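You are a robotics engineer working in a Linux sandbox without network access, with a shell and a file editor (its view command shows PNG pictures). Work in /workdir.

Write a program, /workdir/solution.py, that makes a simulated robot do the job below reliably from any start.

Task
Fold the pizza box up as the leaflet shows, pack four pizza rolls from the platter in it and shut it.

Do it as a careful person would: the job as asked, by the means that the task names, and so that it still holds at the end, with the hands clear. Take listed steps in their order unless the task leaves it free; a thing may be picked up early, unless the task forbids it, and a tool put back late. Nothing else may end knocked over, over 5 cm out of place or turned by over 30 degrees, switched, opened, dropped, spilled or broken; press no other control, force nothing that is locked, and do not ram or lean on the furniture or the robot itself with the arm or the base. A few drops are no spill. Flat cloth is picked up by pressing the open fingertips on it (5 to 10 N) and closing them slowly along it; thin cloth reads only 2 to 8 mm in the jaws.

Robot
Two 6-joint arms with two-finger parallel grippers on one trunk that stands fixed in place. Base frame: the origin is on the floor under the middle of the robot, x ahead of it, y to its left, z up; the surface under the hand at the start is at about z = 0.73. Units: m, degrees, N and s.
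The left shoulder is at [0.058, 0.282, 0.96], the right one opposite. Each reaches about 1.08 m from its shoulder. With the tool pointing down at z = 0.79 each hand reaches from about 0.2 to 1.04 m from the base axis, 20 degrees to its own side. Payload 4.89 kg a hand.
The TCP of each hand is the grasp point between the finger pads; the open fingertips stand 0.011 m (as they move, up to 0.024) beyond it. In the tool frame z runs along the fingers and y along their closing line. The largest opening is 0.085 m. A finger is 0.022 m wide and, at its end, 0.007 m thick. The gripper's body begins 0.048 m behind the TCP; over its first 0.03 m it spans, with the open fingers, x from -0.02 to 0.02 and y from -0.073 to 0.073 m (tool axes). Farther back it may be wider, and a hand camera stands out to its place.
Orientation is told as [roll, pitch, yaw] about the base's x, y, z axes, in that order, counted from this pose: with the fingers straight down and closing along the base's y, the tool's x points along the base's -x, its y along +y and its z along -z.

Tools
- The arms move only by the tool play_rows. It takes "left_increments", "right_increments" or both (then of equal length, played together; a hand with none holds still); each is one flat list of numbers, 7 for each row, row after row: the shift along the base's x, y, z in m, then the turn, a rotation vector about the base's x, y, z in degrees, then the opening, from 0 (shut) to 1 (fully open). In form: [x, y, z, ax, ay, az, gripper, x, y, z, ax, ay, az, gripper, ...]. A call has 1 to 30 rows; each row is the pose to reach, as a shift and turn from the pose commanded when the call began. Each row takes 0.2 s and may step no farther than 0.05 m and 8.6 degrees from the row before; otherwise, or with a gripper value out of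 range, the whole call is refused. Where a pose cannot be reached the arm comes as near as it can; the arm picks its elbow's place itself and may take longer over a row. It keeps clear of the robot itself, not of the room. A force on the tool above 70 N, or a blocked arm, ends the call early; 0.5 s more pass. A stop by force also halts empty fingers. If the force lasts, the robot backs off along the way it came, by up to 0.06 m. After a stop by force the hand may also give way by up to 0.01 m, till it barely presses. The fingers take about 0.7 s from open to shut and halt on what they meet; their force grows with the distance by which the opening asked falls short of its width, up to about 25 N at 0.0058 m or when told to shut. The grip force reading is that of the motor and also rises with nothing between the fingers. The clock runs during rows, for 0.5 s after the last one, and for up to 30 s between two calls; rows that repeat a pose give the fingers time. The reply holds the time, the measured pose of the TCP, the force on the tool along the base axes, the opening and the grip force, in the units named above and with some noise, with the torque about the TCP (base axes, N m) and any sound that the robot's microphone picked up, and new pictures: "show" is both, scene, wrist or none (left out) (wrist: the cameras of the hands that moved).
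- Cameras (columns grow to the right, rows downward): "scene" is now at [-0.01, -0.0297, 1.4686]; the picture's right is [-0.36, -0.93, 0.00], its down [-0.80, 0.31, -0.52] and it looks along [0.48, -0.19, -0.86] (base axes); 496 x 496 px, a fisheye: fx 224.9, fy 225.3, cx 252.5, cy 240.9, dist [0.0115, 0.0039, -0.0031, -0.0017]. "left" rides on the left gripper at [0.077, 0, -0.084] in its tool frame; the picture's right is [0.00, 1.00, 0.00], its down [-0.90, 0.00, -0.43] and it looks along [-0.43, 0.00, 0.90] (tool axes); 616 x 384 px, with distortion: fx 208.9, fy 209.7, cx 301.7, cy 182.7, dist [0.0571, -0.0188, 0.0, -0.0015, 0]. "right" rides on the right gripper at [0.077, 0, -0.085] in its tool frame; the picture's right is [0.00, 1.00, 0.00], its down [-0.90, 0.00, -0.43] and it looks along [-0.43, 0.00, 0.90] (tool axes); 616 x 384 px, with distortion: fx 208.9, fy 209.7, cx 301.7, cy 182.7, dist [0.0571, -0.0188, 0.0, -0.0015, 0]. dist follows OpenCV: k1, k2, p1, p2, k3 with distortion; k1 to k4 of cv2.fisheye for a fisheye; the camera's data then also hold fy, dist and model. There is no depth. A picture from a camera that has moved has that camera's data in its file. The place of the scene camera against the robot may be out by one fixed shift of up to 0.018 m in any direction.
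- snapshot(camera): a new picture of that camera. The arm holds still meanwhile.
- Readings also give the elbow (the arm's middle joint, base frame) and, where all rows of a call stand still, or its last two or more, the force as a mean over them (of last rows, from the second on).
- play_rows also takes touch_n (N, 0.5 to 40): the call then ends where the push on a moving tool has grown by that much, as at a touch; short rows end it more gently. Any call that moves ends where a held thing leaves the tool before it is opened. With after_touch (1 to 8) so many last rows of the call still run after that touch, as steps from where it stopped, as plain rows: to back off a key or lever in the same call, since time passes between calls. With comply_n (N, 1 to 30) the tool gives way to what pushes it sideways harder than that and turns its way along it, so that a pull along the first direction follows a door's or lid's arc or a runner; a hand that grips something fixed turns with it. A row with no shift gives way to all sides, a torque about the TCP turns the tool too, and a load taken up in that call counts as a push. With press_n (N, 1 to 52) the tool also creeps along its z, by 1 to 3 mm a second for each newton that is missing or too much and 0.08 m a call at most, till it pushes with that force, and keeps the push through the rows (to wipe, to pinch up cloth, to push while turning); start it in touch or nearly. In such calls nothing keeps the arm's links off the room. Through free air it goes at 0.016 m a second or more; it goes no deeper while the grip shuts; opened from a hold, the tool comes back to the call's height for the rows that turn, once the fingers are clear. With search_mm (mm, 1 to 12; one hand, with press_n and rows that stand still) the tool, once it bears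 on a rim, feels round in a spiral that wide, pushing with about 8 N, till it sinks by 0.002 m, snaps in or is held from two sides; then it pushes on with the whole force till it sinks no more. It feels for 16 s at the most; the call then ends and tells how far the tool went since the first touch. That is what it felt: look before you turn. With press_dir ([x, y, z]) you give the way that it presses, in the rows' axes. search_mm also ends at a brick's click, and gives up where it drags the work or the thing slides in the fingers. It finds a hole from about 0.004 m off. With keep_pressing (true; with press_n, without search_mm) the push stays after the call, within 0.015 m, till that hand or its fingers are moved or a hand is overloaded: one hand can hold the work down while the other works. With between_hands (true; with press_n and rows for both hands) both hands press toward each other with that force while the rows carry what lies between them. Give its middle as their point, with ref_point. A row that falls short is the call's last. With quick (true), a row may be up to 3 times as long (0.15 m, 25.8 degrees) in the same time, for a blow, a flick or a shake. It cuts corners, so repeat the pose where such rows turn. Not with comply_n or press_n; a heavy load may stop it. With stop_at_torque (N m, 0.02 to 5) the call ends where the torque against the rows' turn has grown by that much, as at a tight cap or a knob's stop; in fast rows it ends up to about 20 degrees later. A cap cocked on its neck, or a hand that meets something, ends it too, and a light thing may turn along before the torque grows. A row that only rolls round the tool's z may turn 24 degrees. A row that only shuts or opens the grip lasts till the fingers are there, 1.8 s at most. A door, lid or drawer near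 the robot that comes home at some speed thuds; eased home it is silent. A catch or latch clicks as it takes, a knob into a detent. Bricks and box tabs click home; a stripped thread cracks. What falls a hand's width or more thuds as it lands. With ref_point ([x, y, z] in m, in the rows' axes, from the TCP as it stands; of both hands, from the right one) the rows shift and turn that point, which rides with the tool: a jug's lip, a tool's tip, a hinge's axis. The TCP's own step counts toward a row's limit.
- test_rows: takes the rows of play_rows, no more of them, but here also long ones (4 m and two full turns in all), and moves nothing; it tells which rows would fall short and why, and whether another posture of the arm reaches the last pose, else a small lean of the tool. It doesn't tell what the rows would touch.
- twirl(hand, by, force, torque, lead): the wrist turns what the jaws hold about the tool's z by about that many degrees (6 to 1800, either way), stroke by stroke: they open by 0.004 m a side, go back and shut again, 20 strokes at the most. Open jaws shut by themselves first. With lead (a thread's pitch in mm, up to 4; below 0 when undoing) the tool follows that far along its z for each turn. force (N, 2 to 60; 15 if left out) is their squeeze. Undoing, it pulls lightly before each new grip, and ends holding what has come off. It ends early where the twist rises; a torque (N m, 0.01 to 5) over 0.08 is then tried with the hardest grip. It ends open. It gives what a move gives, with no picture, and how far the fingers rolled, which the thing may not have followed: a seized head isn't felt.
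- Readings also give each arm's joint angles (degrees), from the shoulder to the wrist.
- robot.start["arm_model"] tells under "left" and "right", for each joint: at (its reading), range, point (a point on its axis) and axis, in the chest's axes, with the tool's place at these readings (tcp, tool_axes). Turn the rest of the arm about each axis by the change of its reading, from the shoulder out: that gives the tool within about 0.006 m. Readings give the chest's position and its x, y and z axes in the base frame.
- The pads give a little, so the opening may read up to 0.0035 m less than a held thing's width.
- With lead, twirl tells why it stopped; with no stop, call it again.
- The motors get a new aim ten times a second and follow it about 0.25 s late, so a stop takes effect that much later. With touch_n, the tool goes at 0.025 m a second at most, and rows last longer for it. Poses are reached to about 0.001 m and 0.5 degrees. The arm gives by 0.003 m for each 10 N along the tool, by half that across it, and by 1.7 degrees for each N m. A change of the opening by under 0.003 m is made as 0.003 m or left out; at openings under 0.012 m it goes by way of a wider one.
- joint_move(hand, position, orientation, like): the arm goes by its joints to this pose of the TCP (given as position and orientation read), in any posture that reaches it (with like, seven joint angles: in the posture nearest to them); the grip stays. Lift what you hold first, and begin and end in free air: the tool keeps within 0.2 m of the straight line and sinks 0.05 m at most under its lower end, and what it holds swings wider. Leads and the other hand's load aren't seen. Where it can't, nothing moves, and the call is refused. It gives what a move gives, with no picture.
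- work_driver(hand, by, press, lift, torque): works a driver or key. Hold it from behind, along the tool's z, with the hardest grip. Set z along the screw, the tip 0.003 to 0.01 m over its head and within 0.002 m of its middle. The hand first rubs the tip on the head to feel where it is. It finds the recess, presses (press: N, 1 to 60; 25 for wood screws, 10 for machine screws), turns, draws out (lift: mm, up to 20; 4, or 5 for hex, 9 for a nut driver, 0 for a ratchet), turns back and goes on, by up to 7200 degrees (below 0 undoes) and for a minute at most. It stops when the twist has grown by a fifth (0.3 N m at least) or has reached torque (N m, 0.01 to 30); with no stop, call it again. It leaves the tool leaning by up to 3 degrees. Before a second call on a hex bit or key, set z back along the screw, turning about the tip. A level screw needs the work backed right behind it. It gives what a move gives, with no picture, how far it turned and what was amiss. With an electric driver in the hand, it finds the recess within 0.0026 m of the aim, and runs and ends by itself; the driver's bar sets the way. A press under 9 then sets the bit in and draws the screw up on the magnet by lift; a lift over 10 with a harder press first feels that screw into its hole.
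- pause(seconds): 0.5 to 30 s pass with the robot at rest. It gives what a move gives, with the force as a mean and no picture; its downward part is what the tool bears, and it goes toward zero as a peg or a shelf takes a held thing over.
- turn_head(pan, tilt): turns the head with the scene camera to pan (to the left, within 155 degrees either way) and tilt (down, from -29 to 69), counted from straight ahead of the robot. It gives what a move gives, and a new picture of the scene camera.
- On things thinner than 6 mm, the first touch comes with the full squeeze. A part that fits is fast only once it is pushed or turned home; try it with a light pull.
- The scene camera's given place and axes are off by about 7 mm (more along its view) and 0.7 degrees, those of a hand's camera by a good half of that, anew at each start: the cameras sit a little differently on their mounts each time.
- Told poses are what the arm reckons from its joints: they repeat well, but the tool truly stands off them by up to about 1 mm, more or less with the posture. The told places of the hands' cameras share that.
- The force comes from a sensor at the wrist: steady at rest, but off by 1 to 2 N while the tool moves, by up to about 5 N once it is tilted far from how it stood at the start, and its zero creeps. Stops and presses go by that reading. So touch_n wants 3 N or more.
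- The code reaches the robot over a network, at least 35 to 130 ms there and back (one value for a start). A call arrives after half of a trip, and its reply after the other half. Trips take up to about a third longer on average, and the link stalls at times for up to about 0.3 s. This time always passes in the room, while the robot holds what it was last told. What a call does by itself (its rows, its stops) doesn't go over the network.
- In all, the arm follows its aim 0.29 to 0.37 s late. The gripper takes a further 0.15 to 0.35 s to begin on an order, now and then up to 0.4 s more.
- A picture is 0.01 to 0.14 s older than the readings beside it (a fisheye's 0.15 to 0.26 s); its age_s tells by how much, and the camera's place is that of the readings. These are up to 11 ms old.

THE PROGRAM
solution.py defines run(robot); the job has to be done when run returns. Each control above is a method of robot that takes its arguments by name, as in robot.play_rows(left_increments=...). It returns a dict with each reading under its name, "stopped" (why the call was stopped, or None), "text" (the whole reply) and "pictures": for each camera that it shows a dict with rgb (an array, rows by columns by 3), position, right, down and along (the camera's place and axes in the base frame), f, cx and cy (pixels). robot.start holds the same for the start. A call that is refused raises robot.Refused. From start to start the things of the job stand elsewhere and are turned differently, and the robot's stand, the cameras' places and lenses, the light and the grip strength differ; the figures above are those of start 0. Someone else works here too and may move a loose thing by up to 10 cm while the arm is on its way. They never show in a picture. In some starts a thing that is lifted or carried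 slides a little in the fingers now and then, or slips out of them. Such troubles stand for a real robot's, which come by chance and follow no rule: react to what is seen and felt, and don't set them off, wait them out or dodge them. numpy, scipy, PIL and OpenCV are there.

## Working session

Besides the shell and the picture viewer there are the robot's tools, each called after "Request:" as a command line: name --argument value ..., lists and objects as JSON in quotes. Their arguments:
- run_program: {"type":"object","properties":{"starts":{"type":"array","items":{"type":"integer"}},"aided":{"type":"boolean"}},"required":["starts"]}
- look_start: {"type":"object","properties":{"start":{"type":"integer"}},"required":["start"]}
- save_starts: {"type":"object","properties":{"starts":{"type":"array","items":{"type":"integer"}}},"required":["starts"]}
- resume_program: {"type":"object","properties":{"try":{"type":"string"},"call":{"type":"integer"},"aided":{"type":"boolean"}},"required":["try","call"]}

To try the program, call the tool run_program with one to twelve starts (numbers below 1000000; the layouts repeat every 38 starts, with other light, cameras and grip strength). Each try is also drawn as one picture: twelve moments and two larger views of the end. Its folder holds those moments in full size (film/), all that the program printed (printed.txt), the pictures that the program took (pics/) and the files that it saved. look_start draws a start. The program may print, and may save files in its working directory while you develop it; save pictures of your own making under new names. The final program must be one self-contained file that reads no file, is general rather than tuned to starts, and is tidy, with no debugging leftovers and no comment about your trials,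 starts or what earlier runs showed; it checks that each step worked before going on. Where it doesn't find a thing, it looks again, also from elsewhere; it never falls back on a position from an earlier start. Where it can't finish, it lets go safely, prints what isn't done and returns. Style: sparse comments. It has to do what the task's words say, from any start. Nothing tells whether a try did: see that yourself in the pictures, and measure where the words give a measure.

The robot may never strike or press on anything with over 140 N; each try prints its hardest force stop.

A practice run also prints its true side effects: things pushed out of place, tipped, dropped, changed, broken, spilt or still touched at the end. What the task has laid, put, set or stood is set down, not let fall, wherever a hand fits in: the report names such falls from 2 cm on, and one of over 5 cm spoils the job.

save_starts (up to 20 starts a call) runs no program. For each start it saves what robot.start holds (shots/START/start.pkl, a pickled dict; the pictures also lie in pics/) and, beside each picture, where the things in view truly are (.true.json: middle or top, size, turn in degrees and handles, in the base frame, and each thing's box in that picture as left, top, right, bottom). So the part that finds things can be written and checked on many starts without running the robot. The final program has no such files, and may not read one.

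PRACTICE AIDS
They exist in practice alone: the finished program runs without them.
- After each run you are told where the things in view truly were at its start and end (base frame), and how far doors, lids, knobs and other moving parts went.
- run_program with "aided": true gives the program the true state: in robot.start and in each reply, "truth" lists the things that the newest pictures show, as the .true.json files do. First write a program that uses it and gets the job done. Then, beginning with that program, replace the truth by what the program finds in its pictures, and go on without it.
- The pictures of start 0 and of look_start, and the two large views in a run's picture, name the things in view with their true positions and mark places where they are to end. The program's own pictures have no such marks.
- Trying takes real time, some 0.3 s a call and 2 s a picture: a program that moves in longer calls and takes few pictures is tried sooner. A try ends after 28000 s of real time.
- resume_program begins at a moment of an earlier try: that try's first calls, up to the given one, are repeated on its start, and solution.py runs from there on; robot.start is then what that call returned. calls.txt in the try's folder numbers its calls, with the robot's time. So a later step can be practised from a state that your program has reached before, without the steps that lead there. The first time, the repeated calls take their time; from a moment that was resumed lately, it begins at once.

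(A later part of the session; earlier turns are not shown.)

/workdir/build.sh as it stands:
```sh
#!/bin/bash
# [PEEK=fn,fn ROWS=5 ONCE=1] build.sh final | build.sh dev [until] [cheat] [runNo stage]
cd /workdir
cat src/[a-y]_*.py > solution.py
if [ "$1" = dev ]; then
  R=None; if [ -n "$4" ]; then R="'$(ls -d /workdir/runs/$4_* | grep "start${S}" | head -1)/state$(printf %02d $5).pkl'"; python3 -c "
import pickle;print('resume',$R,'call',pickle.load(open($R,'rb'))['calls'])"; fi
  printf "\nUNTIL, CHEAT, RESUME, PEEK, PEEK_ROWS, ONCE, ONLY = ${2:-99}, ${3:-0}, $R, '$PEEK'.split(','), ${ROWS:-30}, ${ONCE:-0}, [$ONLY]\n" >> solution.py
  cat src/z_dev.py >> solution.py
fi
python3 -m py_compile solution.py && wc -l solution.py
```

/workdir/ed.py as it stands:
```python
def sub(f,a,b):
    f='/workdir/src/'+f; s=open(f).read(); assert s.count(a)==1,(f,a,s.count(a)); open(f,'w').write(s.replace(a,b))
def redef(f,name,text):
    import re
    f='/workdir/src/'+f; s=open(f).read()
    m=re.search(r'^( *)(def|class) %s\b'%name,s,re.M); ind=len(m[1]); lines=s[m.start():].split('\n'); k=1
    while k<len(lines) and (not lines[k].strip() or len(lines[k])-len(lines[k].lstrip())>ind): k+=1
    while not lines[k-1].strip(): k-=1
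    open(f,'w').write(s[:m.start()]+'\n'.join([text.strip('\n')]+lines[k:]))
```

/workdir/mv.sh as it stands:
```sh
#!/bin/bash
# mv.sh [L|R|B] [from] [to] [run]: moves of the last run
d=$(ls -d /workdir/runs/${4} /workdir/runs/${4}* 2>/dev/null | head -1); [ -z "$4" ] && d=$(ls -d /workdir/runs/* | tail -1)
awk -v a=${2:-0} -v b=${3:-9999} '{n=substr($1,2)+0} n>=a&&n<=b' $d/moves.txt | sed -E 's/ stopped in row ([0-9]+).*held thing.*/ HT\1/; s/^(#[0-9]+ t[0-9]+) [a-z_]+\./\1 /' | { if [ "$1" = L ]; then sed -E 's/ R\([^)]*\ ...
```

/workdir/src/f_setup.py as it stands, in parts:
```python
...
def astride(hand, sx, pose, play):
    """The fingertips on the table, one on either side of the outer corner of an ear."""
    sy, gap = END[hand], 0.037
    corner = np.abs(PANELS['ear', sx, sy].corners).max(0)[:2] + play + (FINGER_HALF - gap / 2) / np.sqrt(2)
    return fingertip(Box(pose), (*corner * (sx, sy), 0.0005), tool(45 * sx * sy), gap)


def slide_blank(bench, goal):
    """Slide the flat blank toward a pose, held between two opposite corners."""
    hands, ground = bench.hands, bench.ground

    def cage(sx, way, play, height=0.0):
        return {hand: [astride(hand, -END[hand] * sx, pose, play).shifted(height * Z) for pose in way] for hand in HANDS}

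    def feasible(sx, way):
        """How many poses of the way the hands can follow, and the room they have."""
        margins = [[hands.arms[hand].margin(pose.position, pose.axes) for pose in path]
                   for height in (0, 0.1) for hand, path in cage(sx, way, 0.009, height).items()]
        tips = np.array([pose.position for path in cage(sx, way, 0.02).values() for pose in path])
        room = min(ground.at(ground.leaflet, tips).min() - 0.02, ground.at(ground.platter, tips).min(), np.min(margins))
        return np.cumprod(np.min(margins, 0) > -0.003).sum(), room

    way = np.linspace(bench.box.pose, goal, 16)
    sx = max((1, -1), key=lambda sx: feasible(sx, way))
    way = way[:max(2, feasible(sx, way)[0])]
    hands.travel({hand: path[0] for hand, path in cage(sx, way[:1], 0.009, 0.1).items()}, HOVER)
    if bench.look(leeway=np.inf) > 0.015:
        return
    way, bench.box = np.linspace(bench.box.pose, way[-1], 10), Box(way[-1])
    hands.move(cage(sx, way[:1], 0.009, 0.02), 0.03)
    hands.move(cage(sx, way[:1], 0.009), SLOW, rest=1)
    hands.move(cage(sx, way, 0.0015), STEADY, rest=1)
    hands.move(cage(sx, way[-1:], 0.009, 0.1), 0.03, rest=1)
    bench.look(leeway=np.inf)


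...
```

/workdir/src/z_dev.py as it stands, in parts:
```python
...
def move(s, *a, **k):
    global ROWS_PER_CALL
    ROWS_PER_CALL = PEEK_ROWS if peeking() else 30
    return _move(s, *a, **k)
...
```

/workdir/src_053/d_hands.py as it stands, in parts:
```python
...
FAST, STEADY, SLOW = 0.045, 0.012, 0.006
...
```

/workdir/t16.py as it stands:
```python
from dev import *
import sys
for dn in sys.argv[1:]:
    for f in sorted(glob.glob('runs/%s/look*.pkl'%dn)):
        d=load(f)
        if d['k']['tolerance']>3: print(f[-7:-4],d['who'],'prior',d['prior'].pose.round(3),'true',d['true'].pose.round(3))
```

```bash
cd /workdir && ./mv.sh B 5 31 053_start69 | cut -c1-170; ./mv.sh B 5 22 053_start61 | cut -c1-170;  python3 t16.py 053_start42 053_start45 053_start51 053_start62 053_start65 053_start72 | cut -c1-100
```

```text
#5 t12 travel L(139.4 -153.4 100.2) F(0.2 0.4 0.4) g37.6 f0.0 R(-139.6 150.7 100.3) F(-0.6 0.3 0.7) g36.8
#8 t13 slide_blank L(-126.5 -219.8 21.7) F(-0.1 0.3 0.4) g37.6 f0.0 R(-50.7 184.2 21.4) F(-0.2 0.3 0.3) g36.8
#9 t15 slide_blank L(-126.4 -219.8 1.3) F(-1.4 -0.2 1.1) g37.6 f0.0 R(-51.2 184.3 0.7) F(-0.0 0.4 0.7) g36.8
#10 t22 slide_blank L(132.6 -144.8 1.2) F(-0.9 -0.5 -0.1) g37.6 f0.2 R(-132.4 143.5 3.1) F(0.4 3.0 5.7) g37.1
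#11 t23 slide_blank L(140.0 -152.3 101.5) F(-0.3 0.4 0.3) g37.6 f0.0 R(-139.8 149.9 101.3) F(-0.5 -0.3 0.1) g36.8
#14 t27 travel L(139.7 -152.1 101.2) F(-0.8 -0.0 0.0) g37.6 f0.1 R(-139.2 150.1 101.1) F(-0.4 0.1 0.0) g36.8
#17 t28 slide_blank L(-69.9 -283.3 20.6) F(0.3 0.1 0.6) g37.6 f0.0 R(-125.0 124.7 20.5) F(0.1 -0.1 0.6) g36.8
#18 t30 slide_blank L(-69.5 -283.6 0.8) F(0.0 0.0 0.7) g37.6 f0.0 R(-125.1 124.8 0.3) F(-0.3 0.4 0.5) g36.8
#19 t36 slide_blank L(131.8 -145.1 0.9) F(-1.3 0.1 0.5) g37.6 f0.0 R(-132.1 143.5 0.5) F(-0.2 0.2 0.1) g36.8
#20 t38 slide_blank L(139.3 -153.1 100.6) F(-0.1 0.4 -0.2) g37.6 f0.1 R(-139.3 150.9 100.4) F(-0.3 0.4 -0.2) g36.8
#23 t42 travel L(139.4 -153.1 100.5) F(-0.8 0.1 0.2) g37.6 f0.0 R(-139.2 150.8 99.9) F(-0.3 0.0 0.4) g36.8
#26 t44 slide_blank L(-31.8 -267.2 20.3) F(-0.1 -0.3 1.3) g37.6 f0.1 R(-127.0 133.9 20.6) F(-0.5 0.0 0.1) g36.8
#27 t45 slide_blank L(-31.8 -267.0 0.6) F(-0.3 -0.1 1.2) g37.6 f0.0 R(-126.9 133.1 0.8) F(0.0 0.1 0.7) g36.8
#28 t50 slide_blank L(131.9 -145.2 0.4) F(-1.4 -0.3 0.2) g37.6 f0.0 R(-132.1 143.1 1.2) F(-0.1 -0.3 -0.1) g36.8
#29 t52 slide_blank L(139.4 -152.4 101.3) F(-0.6 0.2 0.1) g37.6 f0.1 R(-140.2 150.5 101.1) F(-0.2 0.3 -0.3) g36.8
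#5 t10 travel L(139.6 -153.4 100.6) F(-0.2 -0.2 0.5) g37.0 f0.2 R(-139.0 150.4 100.3) F(0.0 0.0 -0.2) g37.0
#8 t12 slide_blank L(-34.3 -232.9 19.9) F(-0.1 0.4 0.1) g37.0 f0.0 R(-109.1 172.6 20.1) F(0.2 0.5 -0.8) g37.0
#9 t14 slide_blank L(-34.4 -233.1 0.6) F(0.1 -0.2 0.8) g37.0 f0.0 R(-109.0 172.6 0.4) F(-0.6 0.2 -0.4) g37.0
#10 t19 slide_blank L(132.3 -145.2 0.1) F(-0.6 0.1 0.0) g37.0 f0.1 R(-131.7 143.3 2.7) F(0.4 1.9 4.6) g37.3
#11 t21 slide_blank L(139.4 -152.6 100.9) F(-0.2 -0.1 -0.4) g37.0 f0.0 R(-139.9 151.3 100.9) F(-0.1 -0.1 -1.0) g37.0
#14 t24 travel L(139.3 -152.6 100.1) F(0.0 0.0 0.6) g37.0 f0.0 R(-140.2 150.7 101.1) F(0.3 -0.3 -0.2) g37.0
#17 t25 slide_blank L(7.5 -246.1 20.9) F(-0.1 0.4 0.5) g37.0 f0.0 R(-129.1 141.6 19.8) F(-0.4 0.6 -0.7) g37.0
#18 t27 slide_blank L(7.7 -246.2 1.2) F(0.4 0.3 0.5) g37.0 f0.1 R(-129.6 142.0 0.3) F(-0.0 0.2 -0.2) g37.0
#19 t32 slide_blank L(132.0 -145.4 0.9) F(-0.4 -0.0 -0.1) g37.0 f0.0 R(-131.3 143.0 0.0) F(-0.6 0.6 -0.5) g37.0
#20 t33 slide_blank L(139.6 -153.2 101.0) F(0.2 0.8 -0.6) g37.0 f0.1 R(-138.8 150.9 99.8) F(-0.3 -0.2 -0.7) g37.0
004 survey prior [  0.703  -0.102 124.08 ] true [  0.703  -0.099 123.981]
007 slide_blank prior [  0.702  -0.101 123.775] true [  0.703  -0.099 123.974]
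013 slide_blank prior [  0.64   -0.091 150.038] true [  0.643  -0.093 149.09 ]
004 survey prior [  0.747  -0.087 118.269] true [  0.75   -0.082 118.537]
007 slide_blank prior [  0.745  -0.082 118.257] true [  0.75   -0.082 118.602]
013 slide_blank prior [  0.64   -0.062 150.202] true [  0.727  -0.068 123.376]
016 slide_blank prior [  0.725  -0.066 123.124] true [  0.727  -0.068 123.383]
022 slide_blank prior [  0.65   -0.056 147.858] true [  0.653  -0.058 147.024]
004 survey prior [  0.629  -0.3   123.071] true [  0.632  -0.299 122.978]
007 slide_blank prior [  0.629  -0.299 123.123] true [  0.632  -0.299 122.976]
013 slide_blank prior [  0.58   -0.199 150.159] true [  0.593  -0.214 143.984]
016 slide_blank prior [  0.591  -0.217 144.018] true [  0.593  -0.214 143.984]
022 slide_blank prior [  0.58   -0.197 150.378] true [  0.583  -0.198 149.492]
004 survey prior [  0.403   0.333 179.638] true [  0.406   0.333 179.481]
007 slide_blank prior [  0.403   0.334 179.639] true [  0.406   0.333 179.5  ]
013 slide_blank prior [  0.45    0.114 184.503] true [  0.426   0.167 178.314]
016 slide_blank prior [  0.423   0.166 178.187] true [  0.426   0.167 178.337]
022 slide_blank prior [  0.45    0.116 184.739] true [   0.449    0.12  -176.382]
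004 survey prior [  0.726  -0.154 122.148] true [  0.722  -0.153 122.5  ]
007 slide_blank prior [  0.724  -0.157 122.201] true [  0.723  -0.153 122.5  ]
013 slide_blank prior [  0.64   -0.117 150.125] true [  0.645  -0.12  148.912]
004 survey prior [   0.587    0.251 -160.491] true [   0.588    0.254 -160.332]
007 slide_blank prior [   0.588    0.254 -160.472] true [   0.588    0.254 -160.224]
013 slide_blank prior [   0.54     0.104 -197.533] true [  0.544   0.104 163.5  ]
```

```bash
cd /workdir && python3 - <<'E'
from ed import *
sub('f_setup.py',"(*corner * (sx, sy), 0.0005)","(*corner * (sx, sy), 0)")
sub('f_setup.py',"hands.move(cage(sx, way, 0.0015), STEADY, rest=1)","hands.move(cage(sx, way, 0.0045), STEADY, rest=1)")
E
ONLY=0,14 ./build.sh dev
```

```text
1854 solution.py
```

Request:
run_program --starts '[69,61,45,42,18,65]' --aided true

```text
start 69: the program ran to its end; ended at 219 s after 149 calls; force stops 0; side effects: none; picture: runs/056_start69/film.png
truly, at the start (base frame, m): pizza box middle [0.675, -0.244, 0.731], turned 96.0 degrees; pizza roll middle [0.97, -0.077, 0.745], turned -100.0 degrees; pizza box inside top [0.673, -0.244, 0.733], turned 96.0 degrees; pizza roll middle [1.024, -0.013, 0.745], turned -170.0 degrees; pizza roll middle [0.954, 0.046, 0.745], turned 50.0 degrees; pizza roll middle [0.9, -0.018, 0.745], turned 120.0 degrees; pizza box left side middle [0.685, -0.355, 0.731], turned to -0.0 degrees (shut 90.0, open 0.0); pizza box left front ear middle [0.802, -0.344, 0.731], turned to -0.0 degrees (shut 90.0, open 0.0); pizza box left back ear middle [0.569, -0.366, 0.731], turned to 0.0 degrees (shut 90.0, open 0.0); pizza box front wall middle [0.791, -0.232, 0.731], turned to -0.0 degrees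 (shut 90.0, open 0.0); pizza box wall top middle [0.82, -0.23, 0.731], turned to -0.0 degrees (shut 90.0, open 0.0); pizza box back wall middle [0.558, -0.255, 0.731], turned to -0.0 degrees (shut 90.0, open 0.0); pizza box inner wall middle [0.848, -0.227, 0.731], turned to 0.0 degrees (shut 90.0, open 0.0); pizza box leaflet middle [1.004, -0.399, 0.863], turned -138.0 degrees; pizza box right side middle [0.664, -0.132, 0.731], turned to 0.0 degrees (shut 90.0, open 0.0); pizza box right front ear middle [0.781, -0.121, 0.731], turned to -0.0 degrees (shut 90.0, open 0.0)
truly, at the end (base frame, m): pizza box middle [0.587, -0.228, 0.732], turned 141.0 degrees; pizza roll middle [0.97, -0.077, 0.745], turned -100.0 degrees; pizza box inside top [0.586, -0.23, 0.733], turned 141.0 degrees; pizza roll middle [0.9, -0.018, 0.745], turned 120.0 degrees; pizza box left back ear middle [0.601, -0.389, 0.732], turned to -0.3 degrees (shut 90.0, open 0.0); pizza box right front ear middle [0.572, -0.067, 0.731], turned to 0.0 degrees (shut 90.0, open 0.0); pizza box left lid wing middle [0.521, -0.474, 0.732], turned to 0.1 degrees (shut 90.0, open 0.0); pizza box back wall middle [0.513, -0.32, 0.732], turned to -0.3 degrees (shut 90.0, open 0.0); pizza box right side middle [0.499, -0.158, 0.731], turned to -0.8 degrees (shut 90.0, open 0.0); pizza box left side middle [0.674, -0.298, 0.732], turned to -0.0 degrees (shut 90.0, open 0.0); pizza box lid middle [0.444, -0.407, 0.732], turned to 0.2 degrees (shut 90.0, open 0.0); pizza box front wall middle [0.66, -0.137, 0.732], turned to 0.1 degrees (shut 90.0, open 0.0); pizza box wall top middle [0.678, -0.114, 0.732], turned to -0.0 degrees (shut 90.0, open 0.0); pizza box inner wall middle [0.696, -0.092, 0.732],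 turned to -0.0 degrees (shut 90.0, open 0.0); pizza box lid flap middle [0.377, -0.491, 0.732], turned to 0.0 degrees (shut 90.0, open 0.0); pizza box right back ear middle [0.426, -0.25, 0.732], turned to 0.0 degrees (shut 90.0, open 0.0)
truly, parts that move: pizza box left side turns from 90 (shut) to 0 (open) degrees: -0 at the start, -0 to -0 on the way, -0 at the end; pizza box left front ear turns from 90 (shut) to 0 (open) degrees: -0 at the start, -0 to -0 on the way, 0 at the end; pizza box left back ear turns from 90 (shut) to 0 (open) degrees: 0 at the start, -0.3 to 0.3 on the way, -0.3 at the end; pizza box front wall turns from 90 (shut) to 0 (open) degrees: -0 at the start, -0 to 0.1 on the way, 0.1 at the end; pizza box wall top turns from 90 (shut) to 0 (open) degrees: -0 at the start, -0 to -0 on the way, -0 at the end; pizza box back wall turns from 90 (shut) to 0 (open) degrees: -0 at the start, -0.3 to -0 on the way, -0.3 at the end; pizza box inner wall turns from 90 (shut) to 0 (open) degrees: 0 at the start, 0 to 0 on the way, -0 at the end; pizza box right side turns from 90 (shut) to 0 (open) degrees: 0 at the start, -0.8 to 0 on the way, -0.8 at the end
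Not done: place the blank

start 61: the program ran to its end; ended at 267 s after 197 calls; force stops 0; side effects: pizza roll was let fall 3 cm into its place; pizza roll was let fall 4 cm into its place; picture: runs/056_start61/film.png
truly, at the start (base frame, m): pizza box middle [0.676, -0.211, 0.731], turned 118.0 degrees; pizza roll middle [0.932, 0.028, 0.745], turned 176.0 degrees; pizza box inside top [0.674, -0.212, 0.733], turned 118.0 degrees; pizza roll middle [0.878, 0.102, 0.745], turned 36.0 degrees; pizza roll middle [0.864, -0.022, 0.745], turned -114.0 degrees; pizza roll middle [0.81, 0.052, 0.745], turned 106.0 degrees; pizza box back wall middle [0.572, -0.266, 0.731], turned to -0.0 degrees (shut 90.0, open 0.0); pizza box lid middle [0.473, -0.318, 0.731], turned to 0.0 degrees (shut 90.0, open 0.0); pizza box right back ear middle [0.52, -0.167, 0.731], turned to 0.0 degrees (shut 90.0, open 0.0); pizza box right lid wing middle [0.422, -0.23, 0.731], turned to 0.0 degrees (shut 90.0, open 0.0); pizza box left lid wing middle [0.518, -0.41, 0.731], turned to 0.0 degrees (shut 90.0, open 0.0); pizza box left back ear middle [0.625, -0.365, 0.731], turned to 0.0 degrees (shut 90.0, open 0.0); pizza box lid flap middle [0.378, -0.369, 0.731], turned to 0.0 degrees (shut 90.0, open 0.0); pizza box right side middle [0.623, -0.112, 0.731], turned to 0.0 degrees (shut 90.0, open 0.0); pizza box left side middle [0.728, -0.31, 0.731], turned to 0.0 degrees (shut 90.0, open 0.0); pizza box right front ear middle [0.727, -0.057, 0.731], turned to -0.0 degrees (shut 90.0, open 0.0)
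truly, at the end (base frame, m): pizza box middle [0.613, -0.186, 0.731], turned 151.0 degrees; pizza roll middle [0.628, -0.234, 0.744], turned 27.0 degrees; pizza box inside top [0.612, -0.188, 0.733], turned 151.0 degrees; pizza roll middle [0.568, -0.209, 0.744], turned 9.0 degrees; pizza roll middle [0.656, -0.179, 0.744], turned -153.0 degrees; pizza roll middle [0.599, -0.145, 0.744], turned 62.0 degrees; pizza box back wall middle [0.557, -0.289, 0.731], turned to 0.0 degrees (shut 90.0, open 0.0); pizza box lid middle [0.503, -0.388, 0.731], turned to -0.0 degrees (shut 90.0, open 0.0); pizza box right back ear middle [0.459, -0.235, 0.732], turned to 0.5 degrees (shut 90.0, open 0.0); pizza box left back ear middle [0.655, -0.342, 0.732], turned to 0.1 degrees (shut 90.0, open 0.0); pizza box right lid wing middle [0.412, -0.342, 0.732], turned to 0.0 degrees (shut 90.0, open 0.0); pizza box left lid wing middle [0.591, -0.439, 0.732], turned to 0.0 degrees (shut 90.0, open 0.0); pizza box right side middle [0.514, -0.133, 0.732], turned to 0.1 degrees (shut 90.0, open 0.0); pizza box left side middle [0.711, -0.24, 0.732], turned to 0.0 degrees (shut 90.0, open 0.0); pizza box front wall middle [0.669, -0.083, 0.732], turned to 0.1 degrees (shut 90.0, open 0.0); pizza box lid flap middle [0.452, -0.482, 0.732], turned to 0.0 degrees (shut 90.0, open 0.0)
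truly, parts that move: pizza box back wall turns from 90 (shut) to 0 (open) degrees: -0 at the start, -0.5 to -0 on the way, 0 at the end; pizza box lid turns from 90 (shut) to 0 (open) degrees: 0 at the start, 0 to 0.3 on the way, -0 at the end; pizza box right back ear turns from 90 (shut) to 0 (open) degrees: 0 at the start, 0 to 0.5 on the way, 0.5 at the end; pizza box right lid wing turns from 90 (shut) to 0 (open) degrees: 0 at the start, 0 to 0 on the way, 0 at the end; pizza box left lid wing turns from 90 (shut) to 0 (open) degrees: 0 at the start, 0 to 0 on the way, 0 at the end; pizza box left back ear turns from 90 (shut) to 0 (open) degrees: 0 at the start, -0.4 to 0.8 on the way, 0.1 at the end; pizza box lid flap turns from 90 (shut) to 0 (open) degrees: 0 at the start, 0 to 0 on the way, 0 at the end; pizza box right side turns from 90 (shut) to 0 (open) degrees: 0 at the start, -0.8 to 0.1 on the way, 0.1 at the end
ALL DONE

start 45: the program ran to its end; ended at 103 s after 85 calls; force stops 0; side effects: roll platter tipped; roll platter on the floor; pizza roll on the floor; pizza roll on the floor; pizza roll on the floor; pizza roll on the floor; picture: runs/056_start45/film.png
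truly, at the start (base frame, m): pizza box middle [0.75, -0.082, 0.731], turned 119.0 degrees; pizza roll middle [0.987, 0.186, 0.745], turned -35.0 degrees; pizza box inside top [0.748, -0.082, 0.733], turned 119.0 degrees; pizza roll middle [0.934, 0.111, 0.745], turned 105.0 degrees; pizza roll middle [0.865, 0.159, 0.745], turned 175.0 degrees; pizza roll middle [0.919, 0.234, 0.745], turned 35.0 degrees; pizza box lid middle [0.548, -0.191, 0.731], turned to 0.0 degrees (shut 90.0, open 0.0); pizza box back wall middle [0.647, -0.138, 0.731], turned to -0.0 degrees (shut 90.0, open 0.0); pizza box left lid wing middle [0.594, -0.282, 0.731], turned to 0.0 degrees (shut 90.0, open 0.0); pizza box left back ear middle [0.701, -0.236, 0.731], turned to 0.0 degrees (shut 90.0, open 0.0); pizza box right lid wing middle [0.497, -0.103, 0.731], turned to 0.0 degrees (shut 90.0, open 0.0); pizza box lid flap middle [0.454, -0.243, 0.731], turned to 0.0 degrees (shut 90.0, open 0.0); pizza box right back ear middle [0.594, -0.039, 0.731], turned to 0.0 degrees (shut 90.0, open 0.0); pizza box left side middle [0.803, -0.18, 0.731], turned to 0.0 degrees (shut 90.0, open 0.0); pizza box right side middle [0.696, 0.017, 0.731], turned to 0.0 degrees (shut 90.0, open 0.0); pizza box front wall middle [0.853, -0.026, 0.731], turned to -0.0 degrees (shut 90.0, open 0.0)
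truly, at the end (base frame, m): pizza box middle [0.663, -0.065, 0.732], turned 142.0 degrees; pizza box inside top [0.662, -0.066, 0.733], turned 142.0 degrees; pizza box left side middle [0.752, -0.133, 0.732], turned to -0.0 degrees (shut 90.0, open 0.0); pizza box right side middle [0.575, 0.004, 0.732], turned to 0.0 degrees (shut 90.0, open 0.0); pizza box front wall middle [0.735, 0.028, 0.732], turned to 0.7 degrees (shut 90.0, open 0.0); pizza box back wall middle [0.592, -0.158, 0.732], turned to -0.0 degrees (shut 90.0, open 0.0); pizza box wall top middle [0.753, 0.051, 0.732], turned to 0.0 degrees (shut 90.0, open 0.0); pizza box left back ear middle [0.681, -0.225, 0.732], turned to 0.3 degrees (shut 90.0, open 0.0); pizza box right back ear middle [0.504, -0.089, 0.732], turned to 0.7 degrees (shut 90.0, open 0.0); pizza box left front ear middle [0.824, -0.04, 0.732], turned to 0.0 degrees (shut 90.0, open 0.0); pizza box right front ear middle [0.646, 0.097, 0.732], turned to 0.0 degrees (shut 90.0, open 0.0); pizza box lid middle [0.524, -0.246, 0.732], turned to 0.0 degrees (shut 90.0, open 0.0); pizza box inner wall middle [0.77, 0.074, 0.732], turned to -0.0 degrees (shut 90.0, open 0.0); pizza box right lid wing middle [0.441, -0.187, 0.732], turned to 0.0 degrees (shut 90.0, open 0.0); pizza box left lid wing middle [0.602, -0.311, 0.732], turned to 0.0 degrees (shut 90.0, open 0.0); pizza box lid flap middle [0.458, -0.332, 0.732], turned to 0.0 degrees (shut 90.0, open 0.0)
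truly, parts that move: pizza box lid turns from 90 (shut) to 0 (open) degrees: 0 at the start, 0 to 0 on the way, 0 at the end; pizza box back wall turns from 90 (shut) to 0 (open) degrees: -0 at the start, -0 to -0 on the way, -0 at the end; pizza box left lid wing turns from 90 (shut) to 0 (open) degrees: 0 at the start, 0 to 0 on the way, 0 at the end; pizza box left back ear turns from 90 (shut) to 0 (open) degrees: 0 at the start, 0 to 0.3 on the way, 0.3 at the end; pizza box right lid wing turns from 90 (shut) to 0 (open) degrees: 0 at the start, 0 to 0 on the way, 0 at the end; pizza box lid flap turns from 90 (shut) to 0 (open) degrees: 0 at the start, 0 to 0 on the way, 0 at the end; pizza box right back ear turns from 90 (shut) to 0 (open) degrees: 0 at the start, 0 to 0.7 on the way, 0.7 at the end; pizza box left side turns from 90 (shut) to 0 (open) degrees: 0 at the start, 0 to 0 on the way, -0 at the end
Not done: pack the rolls

start 42: the program ran to its end; ended at 229 s after 144 calls; force stops 0; side effects: pizza roll was let fall 3 cm into its place; picture: runs/056_start42/film.png
truly, at the start (base frame, m): pizza box middle [0.703, -0.099, 0.731], turned 124.0 degrees; pizza roll middle [1.024, 0.023, 0.745], turned -121.0 degrees; pizza box inside top [0.702, -0.1, 0.733], turned 124.0 degrees; pizza roll middle [0.945, 0.07, 0.745], turned 19.0 degrees; pizza roll middle [0.988, 0.142, 0.745], turned 89.0 degrees; pizza roll middle [1.067, 0.095, 0.745], turned -51.0 degrees; pizza box back wall middle [0.606, -0.164, 0.731], turned to -0.0 degrees (shut 90.0, open 0.0); pizza box lid middle [0.513, -0.227, 0.731], turned to 0.0 degrees (shut 90.0, open 0.0); pizza box left back ear middle [0.669, -0.257, 0.731], turned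 to 0.0 degrees (shut 90.0, open 0.0); pizza box left lid wing middle [0.568, -0.314, 0.731], turned to 0.0 degrees (shut 90.0, open 0.0); pizza box right back ear middle [0.544, -0.071, 0.731], turned to 0.0 degrees (shut 90.0, open 0.0); pizza box right lid wing middle [0.453, -0.145, 0.731], turned to 0.0 degrees (shut 90.0, open 0.0); pizza box lid flap middle [0.424, -0.287, 0.731], turned to 0.0 degrees (shut 90.0, open 0.0); pizza box left side middle [0.766, -0.192, 0.731], turned to 0.0 degrees (shut 90.0, open 0.0); pizza box right side middle [0.641, -0.006, 0.731], turned to 0.0 degrees (shut 90.0, open 0.0); pizza box right front ear middle [0.738, 0.06, 0.731], turned to -0.0 degrees (shut 90.0, open 0.0)
truly, at the end (base frame, m): pizza box middle [0.647, -0.093, 0.731], turned 146.0 degrees; pizza roll middle [0.654, -0.145, 0.744], turned -141.0 degrees; pizza box inside top [0.646, -0.094, 0.733], turned 146.0 degrees; pizza roll middle [0.6, -0.102, 0.744], turned 22.0 degrees; pizza roll middle [0.691, -0.088, 0.744], turned 179.0 degrees; pizza roll middle [0.638, -0.05, 0.744], turned 158.0 degrees; pizza box back wall middle [0.582, -0.19, 0.732], turned to 0.1 degrees (shut 90.0, open 0.0); pizza box left side middle [0.74, -0.155, 0.732], turned to 0.0 degrees (shut 90.0, open 0.0); pizza box right side middle [0.554, -0.03, 0.732], turned to 0.1 degrees (shut 90.0, open 0.0); pizza box front wall middle [0.713, 0.005, 0.732], turned to 0.0 degrees (shut 90.0, open 0.0); pizza box left back ear middle [0.675, -0.252, 0.732], turned to 0.2 degrees (shut 90.0, open 0.0); pizza box right back ear middle [0.489, -0.127, 0.732], turned to 0.0 degrees (shut 90.0, open 0.0); pizza box wall top middle [0.729, 0.029, 0.732], turned to 0.0 degrees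 (shut 90.0, open 0.0); pizza box left front ear middle [0.806, -0.058, 0.732], turned to 0.0 degrees (shut 90.0, open 0.0); pizza box right front ear middle [0.62, 0.067, 0.732], turned to 0.0 degrees (shut 90.0, open 0.0); pizza box inner wall middle [0.744, 0.052, 0.732], turned to -0.0 degrees (shut 90.0, open 0.0)
truly, parts that move: pizza box back wall turns from 90 (shut) to 0 (open) degrees: -0 at the start, -0 to 0.1 on the way, 0.1 at the end; pizza box lid turns from 90 (shut) to 0 (open) degrees: 0 at the start, -0.1 to 0 on the way, -0.1 at the end; pizza box left back ear turns from 90 (shut) to 0 (open) degrees: 0 at the start, 0 to 0.2 on the way, 0.2 at the end; pizza box left lid wing turns from 90 (shut) to 0 (open) degrees: 0 at the start, 0 to 0 on the way, 0 at the end; pizza box right back ear turns from 90 (shut) to 0 (open) degrees: 0 at the start, 0 to 0 on the way, 0 at the end; pizza box right lid wing turns from 90 (shut) to 0 (open) degrees: 0 at the start, 0 to 0 on the way, 0 at the end; pizza box lid flap turns from 90 (shut) to 0 (open) degrees: 0 at the start, 0 to 0 on the way, 0 at the end; pizza box left side turns from 90 (shut) to 0 (open) degrees: 0 at the start, 0 to 0 on the way, 0 at the end
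ALL DONE

start 18: the program ran to its end; ended at 268 s after 183 calls; force stops 0; side effects: none; picture: runs/056_start18/film.png
truly, at the start (base frame, m): pizza box middle [0.638, -0.167, 0.731], turned 107.0 degrees; pizza roll middle [0.92, 0.0, 0.745], turned 103.0 degrees; pizza box inside top [0.636, -0.168, 0.733], turned 107.0 degrees; pizza roll middle [0.99, 0.046, 0.745], turned 33.0 degrees; pizza roll middle [1.04, -0.031, 0.745], turned 173.0 degrees; pizza roll middle [0.97, -0.077, 0.745], turned -117.0 degrees; pizza box left side middle [0.67, -0.275, 0.731], turned to -0.0 degrees (shut 90.0, open 0.0); pizza box left back ear middle [0.558, -0.308, 0.731], turned to 0.0 degrees (shut 90.0, open 0.0); pizza box left front ear middle [0.783, -0.241, 0.731], turned to -0.0 degrees (shut 90.0, open 0.0); pizza box leaflet middle [0.987, -0.399, 0.863], turned -132.0 degrees; pizza box right front ear middle [0.718, -0.026, 0.731], turned to -0.0 degrees (shut 90.0, open 0.0); pizza box left lid wing middle [0.445, -0.332, 0.731], turned to 0.0 degrees (shut 90.0, open 0.0); pizza box back wall middle [0.526, -0.201, 0.731], turned to -0.0 degrees (shut 90.0, open 0.0); pizza box right side middle [0.606, -0.06, 0.731], turned to -0.0 degrees (shut 90.0, open 0.0); pizza box front wall middle [0.75, -0.133, 0.731], turned to -0.0 degrees (shut 90.0, open 0.0); pizza box wall top middle [0.778, -0.125, 0.731], turned to -0.0 degrees (shut 90.0, open 0.0)
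truly, at the end (base frame, m): pizza box middle [0.638, -0.124, 0.731], turned 149.0 degrees; pizza roll middle [0.652, -0.17, 0.744], turned -35.0 degrees; pizza box inside top [0.637, -0.125, 0.733], turned 149.0 degrees; pizza roll middle [0.593, -0.136, 0.744], turned -18.0 degrees; pizza roll middle [0.683, -0.113, 0.744], turned -162.0 degrees; pizza roll middle [0.628, -0.08, 0.744], turned 35.0 degrees; pizza box left back ear middle [0.674, -0.281, 0.732], turned to 0.7 degrees (shut 90.0, open 0.0); pizza box left lid wing middle [0.606, -0.376, 0.732], turned to 0.0 degrees (shut 90.0, open 0.0); pizza box back wall middle [0.578, -0.224, 0.731], turned to 0.0 degrees (shut 90.0, open 0.0); pizza box left side middle [0.734, -0.181, 0.732], turned to 0.0 degrees (shut 90.0, open 0.0); pizza box lid middle [0.52, -0.32, 0.731], turned to -0.0 degrees (shut 90.0, open 0.0); pizza box right side middle [0.542, -0.066, 0.731], turned to 0.0 degrees (shut 90.0, open 0.0); pizza box front wall middle [0.699, -0.023, 0.732], turned to 0.0 degrees (shut 90.0, open 0.0); pizza box right back ear middle [0.482, -0.166, 0.732], turned to 0.0 degrees (shut 90.0, open 0.0); pizza box wall top middle [0.713, 0.002, 0.732], turned to -0.0 degrees (shut 90.0, open 0.0); pizza box left front ear middle [0.795, -0.08, 0.732], turned to 0.0 degrees (shut 90.0, open 0.0)
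truly, parts that move: pizza box left side turns from 90 (shut) to 0 (open) degrees: -0 at the start, -0 to -0 on the way, 0 at the end; pizza box left back ear turns from 90 (shut) to 0 (open) degrees: 0 at the start, 0 to 0.9 on the way, 0.7 at the end; pizza box left front ear turns from 90 (shut) to 0 (open) degrees: -0 at the start, -0 to -0 on the way, 0 at the end; pizza box right front ear turns from 90 (shut) to 0 (open) degrees: -0 at the start, -0 to 0.2 on the way, 0.2 at the end; pizza box left lid wing turns from 90 (shut) to 0 (open) degrees: 0 at the start, 0 to 0 on the way, 0 at the end; pizza box back wall turns from 90 (shut) to 0 (open) degrees: -0 at the start, -0.1 to -0 on the way, 0 at the end; pizza box right side turns from 90 (shut) to 0 (open) degrees: -0 at the start, -0.1 to -0 on the way, 0 at the end; pizza box front wall turns from 90 (shut) to 0 (open) degrees: -0 at the start, -0 to -0 on the way, 0 at the end
ALL DONE

start 65: the program ran to its end; ended at 211 s after 143 calls; force stops 0; side effects: pizza roll was let fall 4 cm into its place; picture: runs/056_start65/film.png
truly, at the start (base frame, m): pizza box middle [0.723, -0.153, 0.731], turned 123.0 degrees; pizza roll middle [0.979, 0.06, 0.745], turned -134.0 degrees; pizza box inside top [0.721, -0.154, 0.733], turned 123.0 degrees; pizza roll middle [1.038, 0.12, 0.745], turned -64.0 degrees; pizza roll middle [0.972, 0.184, 0.745], turned 76.0 degrees; pizza roll middle [0.913, 0.124, 0.745], turned 6.0 degrees; pizza box left back ear middle [0.684, -0.31, 0.731], turned to 0.0 degrees (shut 90.0, open 0.0); pizza box back wall middle [0.624, -0.216, 0.731], turned to -0.0 degrees (shut 90.0, open 0.0); pizza box left side middle [0.783, -0.247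, 0.731], turned to 0.0 degrees (shut 90.0, open 0.0); pizza box left lid wing middle [0.581, -0.364, 0.731], turned to 0.0 degrees (shut 90.0, open 0.0); pizza box lid middle [0.529, -0.276, 0.731], turned to 0.0 degrees (shut 90.0, open 0.0); pizza box right back ear middle [0.564, -0.121, 0.731], turned to 0.0 degrees (shut 90.0, open 0.0); pizza box left front ear middle [0.882, -0.184, 0.731], turned to -0.0 degrees (shut 90.0, open 0.0); pizza box right lid wing middle [0.472, -0.192, 0.731], turned to 0.0 degrees (shut 90.0, open 0.0); pizza box right side middle [0.662, -0.058, 0.731], turned to 0.0 degrees (shut 90.0, open 0.0); pizza box front wall middle [0.821, -0.09, 0.731], turned to -0.0 degrees (shut 90.0, open 0.0)
truly, at the end (base frame, m): pizza box middle [0.654, -0.111, 0.731], turned 151.0 degrees; pizza roll middle [0.667, -0.158, 0.744], turned -137.0 degrees; pizza box inside top [0.653, -0.113, 0.733], turned 151.0 degrees; pizza roll middle [0.611, -0.131, 0.744], turned 38.0 degrees; pizza roll middle [0.697, -0.101, 0.744], turned 165.0 degrees; pizza roll middle [0.637, -0.07, 0.744], turned 159.0 degrees; pizza box back wall middle [0.598, -0.214, 0.731], turned to 0.0 degrees (shut 90.0, open 0.0); pizza box right side middle [0.555, -0.058, 0.732], turned to 0.0 degrees (shut 90.0, open 0.0); pizza box left side middle [0.752, -0.165, 0.732], turned to 0.1 degrees (shut 90.0, open 0.0); pizza box front wall middle [0.71, -0.008, 0.732], turned to 0.0 degrees (shut 90.0, open 0.0); pizza box right back ear middle [0.5, -0.16, 0.732], turned to 0.0 degrees (shut 90.0, open 0.0); pizza box left back ear middle [0.697, -0.267, 0.732], turned to 0.1 degrees (shut 90.0, open 0.0); pizza box wall top middle [0.724, 0.017, 0.732], turned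 to 0.0 degrees (shut 90.0, open 0.0); pizza box right front ear middle [0.612, 0.046, 0.732], turned to 0.1 degrees (shut 90.0, open 0.0); pizza box left front ear middle [0.808, -0.061, 0.732], turned to 0.0 degrees (shut 90.0, open 0.0); pizza box inner wall middle [0.737, 0.042, 0.732], turned to 0.0 degrees (shut 90.0, open 0.0)
truly, parts that move: pizza box left back ear turns from 90 (shut) to 0 (open) degrees: 0 at the start, 0 to 0.1 on the way, 0.1 at the end; pizza box back wall turns from 90 (shut) to 0 (open) degrees: -0 at the start, -0 to -0 on the way, 0 at the end; pizza box left side turns from 90 (shut) to 0 (open) degrees: 0 at the start, 0 to 0.1 on the way, 0.1 at the end; pizza box left lid wing turns from 90 (shut) to 0 (open) degrees: 0 at the start, 0 to 0 on the way, 0 at the end; pizza box lid turns from 90 (shut) to 0 (open) degrees: 0 at the start, 0 to 0 on the way, -0 at the end; pizza box right back ear turns from 90 (shut) to 0 (open) degrees: 0 at the start, 0 to 0 on the way, 0 at the end; pizza box left front ear turns from 90 (shut) to 0 (open) degrees: -0 at the start, -0 to -0 on the way, 0 at the end; pizza box right lid wing turns from 90 (shut) to 0 (open) degrees: 0 at the start, 0 to 0 on the way, 0 at the end
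ALL DONE
```

```bash
cd /workdir && cat runs/056_start45/log.txt | cut -c1-160; ./mv.sh B 5 200 056_start45 | cut -c1-150 | grep -v "wait\|calibrate" | head -60
```

```text
[0] #0 t0 place the blank 
  #4 t7 survey 478/563 err 2.5 4.6 -0.3 BAD 0.2s
  #7 t10 slide_blank 176/195 err 2.3 -2.5 -1.0 0.3s
   #10 slide_to_workplace.slide_blank heard: thud, thud, thud, thud
  #13 t22 slide_blank 166/175 err 3.0 -2.1 -0.8 0.3s
[14] #25 t33 pack the rolls [  0.664  -0.065 142.313]
  #28 t35 free_spots 223/225 err -0.5 0.3 -0.3 0.1s
  #28 t35 free_spots
  #30 t38 look_for_rolls
  #32 t41 look_for_rolls
  #34 t43 look_for_rolls
  #36 t45 look_for_rolls
pack the rolls: no more rolls are found
  #40 t50 look_again 405/427 err -0.2 -0.9 -0.2 0.1s
  #43 t53 free_spots 386/387 err -0.4 0.1 -0.2 0.1s
  #43 t53 free_spots
  #45 t56 look_for_rolls
  #47 t58 look_for_rolls
  #49 t60 look_for_rolls
  #51 t62 look_for_rolls
pack the rolls: no more rolls are found
  #56 t69 look_again 407/429 err -0.4 -0.6 -0.2 0.1s
  #59 t71 free_spots 391/392 err -0.6 -0.0 -0.2 0.2s
  #59 t71 free_spots
  #61 t74 look_for_rolls
  #63 t76 look_for_rolls
  #65 t79 look_for_rolls
  #67 t81 look_for_rolls
pack the rolls: no more rolls are found
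  #72 t87 look_again 408/430 err -0.2 -0.7 -0.2 0.1s
  #75 t90 free_spots 386/387 err -0.4 -0.3 -0.2 0.1s
  #75 t90 free_spots
  #77 t93 look_for_rolls
  #79 t95 look_for_rolls
  #81 t97 look_for_rolls
  #83 t99 look_for_rolls
pack the rolls: no more rolls are found
Not done: pack the rolls
#5 t10 travel L(139.3 -153.2 99.5) F(0.1 -0.0 0.1) g36.5 f0.1 R(-139.3 150.7 100.2) F(0.0 0.0 1.2) g37.8
#8 t12 slide_blank L(-69.1 -244.6 19.6) F(0.0 0.1 0.4) g36.5 f0.2 R(-140.6 161.1 19.6) F(-0.6 -0.1 0.5) g37.8
#9 t14 slide_blank L(-72.6 -245.0 8.4) F(-2.6 -0.1 12.5) g38.4 f2.7 R(-140.5 161.7 0.7) F(-0.8 -0.4 0.5) g37.8
#10 t20 slide_blank L(135.0 -148.1 0.6) F(-0.2 -0.0 0.1) g36.5 f0.0 R(-135.0 145.9 0.1) F(-0.3 0.5 0.9) g37.8 heard: thud, thud, thud, thud
#11 t22 slide_blank L(139.3 -153.3 99.9) F(0.1 0.6 -0.2) g36.5 f0.0 R(-139.2 150.2 99.8) F(0.1 0.2 -0.3) g37.8
#14 t25 travel L(0.1 -79.8 160.4) F(0.5 0.4 -0.4) g85.1 f0.0 R(0.3 199.6 160.0) F(-0.2 -0.1 0.3) g85.1
#17 t27 travel L(-0.9 -100.8 50.4) F(0.2 0.0 0.3) g85.1 f0.1 R(0.1 250.1 50.3) F(-0.0 -0.6 0.7) g85.1
#20 t31 travel L(0.6 -99.6 130.0) F(0.3 0.3 -0.1) g85.1 f0.1 R(-0.0 220.0 130.1) F(-0.4 0.2 0.2) g85.1
#23 t33 travel L(0.2 -39.6 49.5) F(0.3 0.5 0.3) g85.1 f0.1 R(0.1 119.9 49.5) F(-0.7 1.4 0.3) g85.1
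#26 t35 travel L(0.5 18.1 150.2) F(-0.3 0.3 -0.2) g85.1 f0.0 R(4.5 118.2 49.4) F(-0.7 1.4 0.7) g85.1
#29 t38 travel L(-57.6 -337.3 168.6) F(0.4 0.3 -0.2) g85.1 f0.0 R(4.6 117.5 49.4) F(-0.5 0.8 0.2) g85.1
#31 t41 travel L(-39.8 -297.2 295.1) F(0.3 0.7 -0.2) g85.1 f0.0 R(4.6 117.7 49.4) F(0.1 0.4 0.1) g85.1
#33 t43 travel L(-26.4 -167.1 299.2) F(0.3 0.1 0.4) g85.1 f0.1 R(4.5 117.8 49.4) F(-0.1 0.0 -0.3) g85.1
#35 t45 travel L(-0.7 0.3 317.8) F(-0.1 -0.1 0.1) g85.1 f0.1 R(4.6 117.7 49.5) F(-0.2 -0.0 -0.1) g85.1
#37 t47 back_off L(-0.7 0.0 317.8) F(0.3 -0.0 0.3) g85.1 f0.1 R(5.1 117.3 129.9) F(-0.4 -0.2 -0.4) g85.1
#38 t50 travel L(-0.1 -79.7 267.3) F(-0.3 0.8 0.1) g15.4 f0.0 R(-0.6 179.2 266.9) F(0.6 -0.3 0.2) g15.4
#41 t53 travel L(0.1 18.6 150.2) F(-0.1 0.1 0.2) g85.1 f0.0 R(-0.7 180.3 266.9) F(0.3 -0.0 0.1) g15.4
#44 t56 travel L(-57.9 -336.6 168.5) F(-0.0 0.5 -0.3) g85.1 f0.2 R(-0.6 179.3 266.8) F(0.0 -0.5 0.5) g15.4
#46 t58 travel L(-40.4 -297.2 294.9) F(0.4 0.7 -0.2) g85.1 f0.1 R(-0.5 179.5 266.9) F(0.1 -0.4 0.2) g15.4
#48 t60 travel L(-26.5 -167.4 299.7) F(-0.3 0.2 -0.1) g85.1 f0.1 R(-0.6 179.4 266.9) F(0.7 -0.4 -0.4) g15.4
#50 t62 travel L(-0.1 0.6 317.9) F(0.2 0.4 -0.1) g85.1 f0.1 R(-0.3 179.4 266.6) F(0.3 -0.4 0.6) g15.4
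#52 t64 grip L(0.0 0.3 318.0) F(-0.3 0.2 0.0) g85.1 f0.0 R(-0.2 179.6 268.5) F(0.2 -0.4 0.5) g40.3
#53 t66 back_off L(-0.1 0.4 318.0) F(0.1 0.5 -0.1) g85.1 f0.0 R(0.3 193.9 347.3) F(-0.3 -0.5 -0.1) g40.3
#54 t69 travel L(-0.1 -80.0 266.4) F(-0.4 0.7 0.0) g15.4 f0.0 R(0.2 179.3 266.9) F(0.1 -0.8 1.5) g15.4
#57 t71 travel L(-0.3 18.5 150.5) F(-0.2 0.2 0.3) g85.1 f0.0 R(0.2 179.9 267.1) F(0.4 -0.5 0.9) g15.4
#60 t74 travel L(-57.5 -336.3 168.9) F(0.0 0.8 -0.4) g85.1 f0.0 R(0.5 179.3 267.0) F(0.4 -0.4 0.7) g15.4
#62 t76 travel L(-40.2 -297.2 294.6) F(-0.0 0.9 -0.3) g85.1 f0.0 R(0.5 179.4 267.1) F(0.5 -0.6 0.8) g15.4
#64 t79 travel L(-26.9 -167.4 299.6) F(-0.3 0.4 0.2) g85.1 f0.1 R(0.4 179.6 267.0) F(0.7 -0.4 0.7) g15.4
#66 t81 travel L(-0.8 0.9 317.8) F(0.1 0.3 0.3) g85.1 f0.0 R(0.5 179.6 267.1) F(0.3 -0.3 0.6) g15.4
#68 t83 grip L(0.2 0.2 318.0) F(-0.1 0.4 0.2) g85.1 f0.1 R(0.3 179.8 268.9) F(0.4 -0.3 0.7) g40.3
#69 t85 back_off L(0.2 0.2 318.0) F(-0.2 0.3 -0.1) g85.1 f0.0 R(0.5 193.7 347.6) F(-0.1 -0.7 0.1) g40.3
#70 t87 travel L(0.6 -80.1 266.9) F(-0.4 0.6 0.0) g14.7 f0.0 R(-0.0 179.9 266.2) F(0.2 -0.4 1.0) g15.7
#73 t90 travel L(0.3 18.5 150.0) F(-0.1 0.1 0.1) g85.1 f0.2 R(0.1 180.2 266.2) F(0.4 -0.3 1.0) g15.7
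#76 t93 travel L(-58.2 -336.4 168.9) F(-0.2 0.5 -0.1) g85.1 f0.0 R(0.4 179.6 266.2) F(0.5 -0.3 0.6) g15.7
#78 t95 travel L(-40.1 -296.3 295.0) F(0.2 0.5 -0.3) g85.1 f0.1 R(0.4 179.8 266.2) F(0.3 -0.5 0.6) g15.7
#80 t97 travel L(-27.1 -167.2 298.9) F(0.3 0.5 0.3) g85.1 f0.1 R(0.4 180.0 266.2) F(-0.2 -0.8 0.5) g15.7
#82 t99 travel L(0.1 -0.0 318.6) F(-0.1 0.6 -0.2) g85.1 f0.0 R(0.3 179.8 266.2) F(0.6 -0.7 0.4) g15.7
#84 t102 grip L(0.0 -0.2 318.7) F(0.1 0.5 -0.1) g85.1 f0.1 R(0.4 180.1 268.1) F(0.2 -0.7 0.3) g40.3
#85 t103 back_off L(0.0 -0.2 318.6) F(0.2 0.2 -0.2) g85.1 f0.0 R(-0.0 193.9 347.0) F(0.2 -0.3 -0.3) g40.3
```

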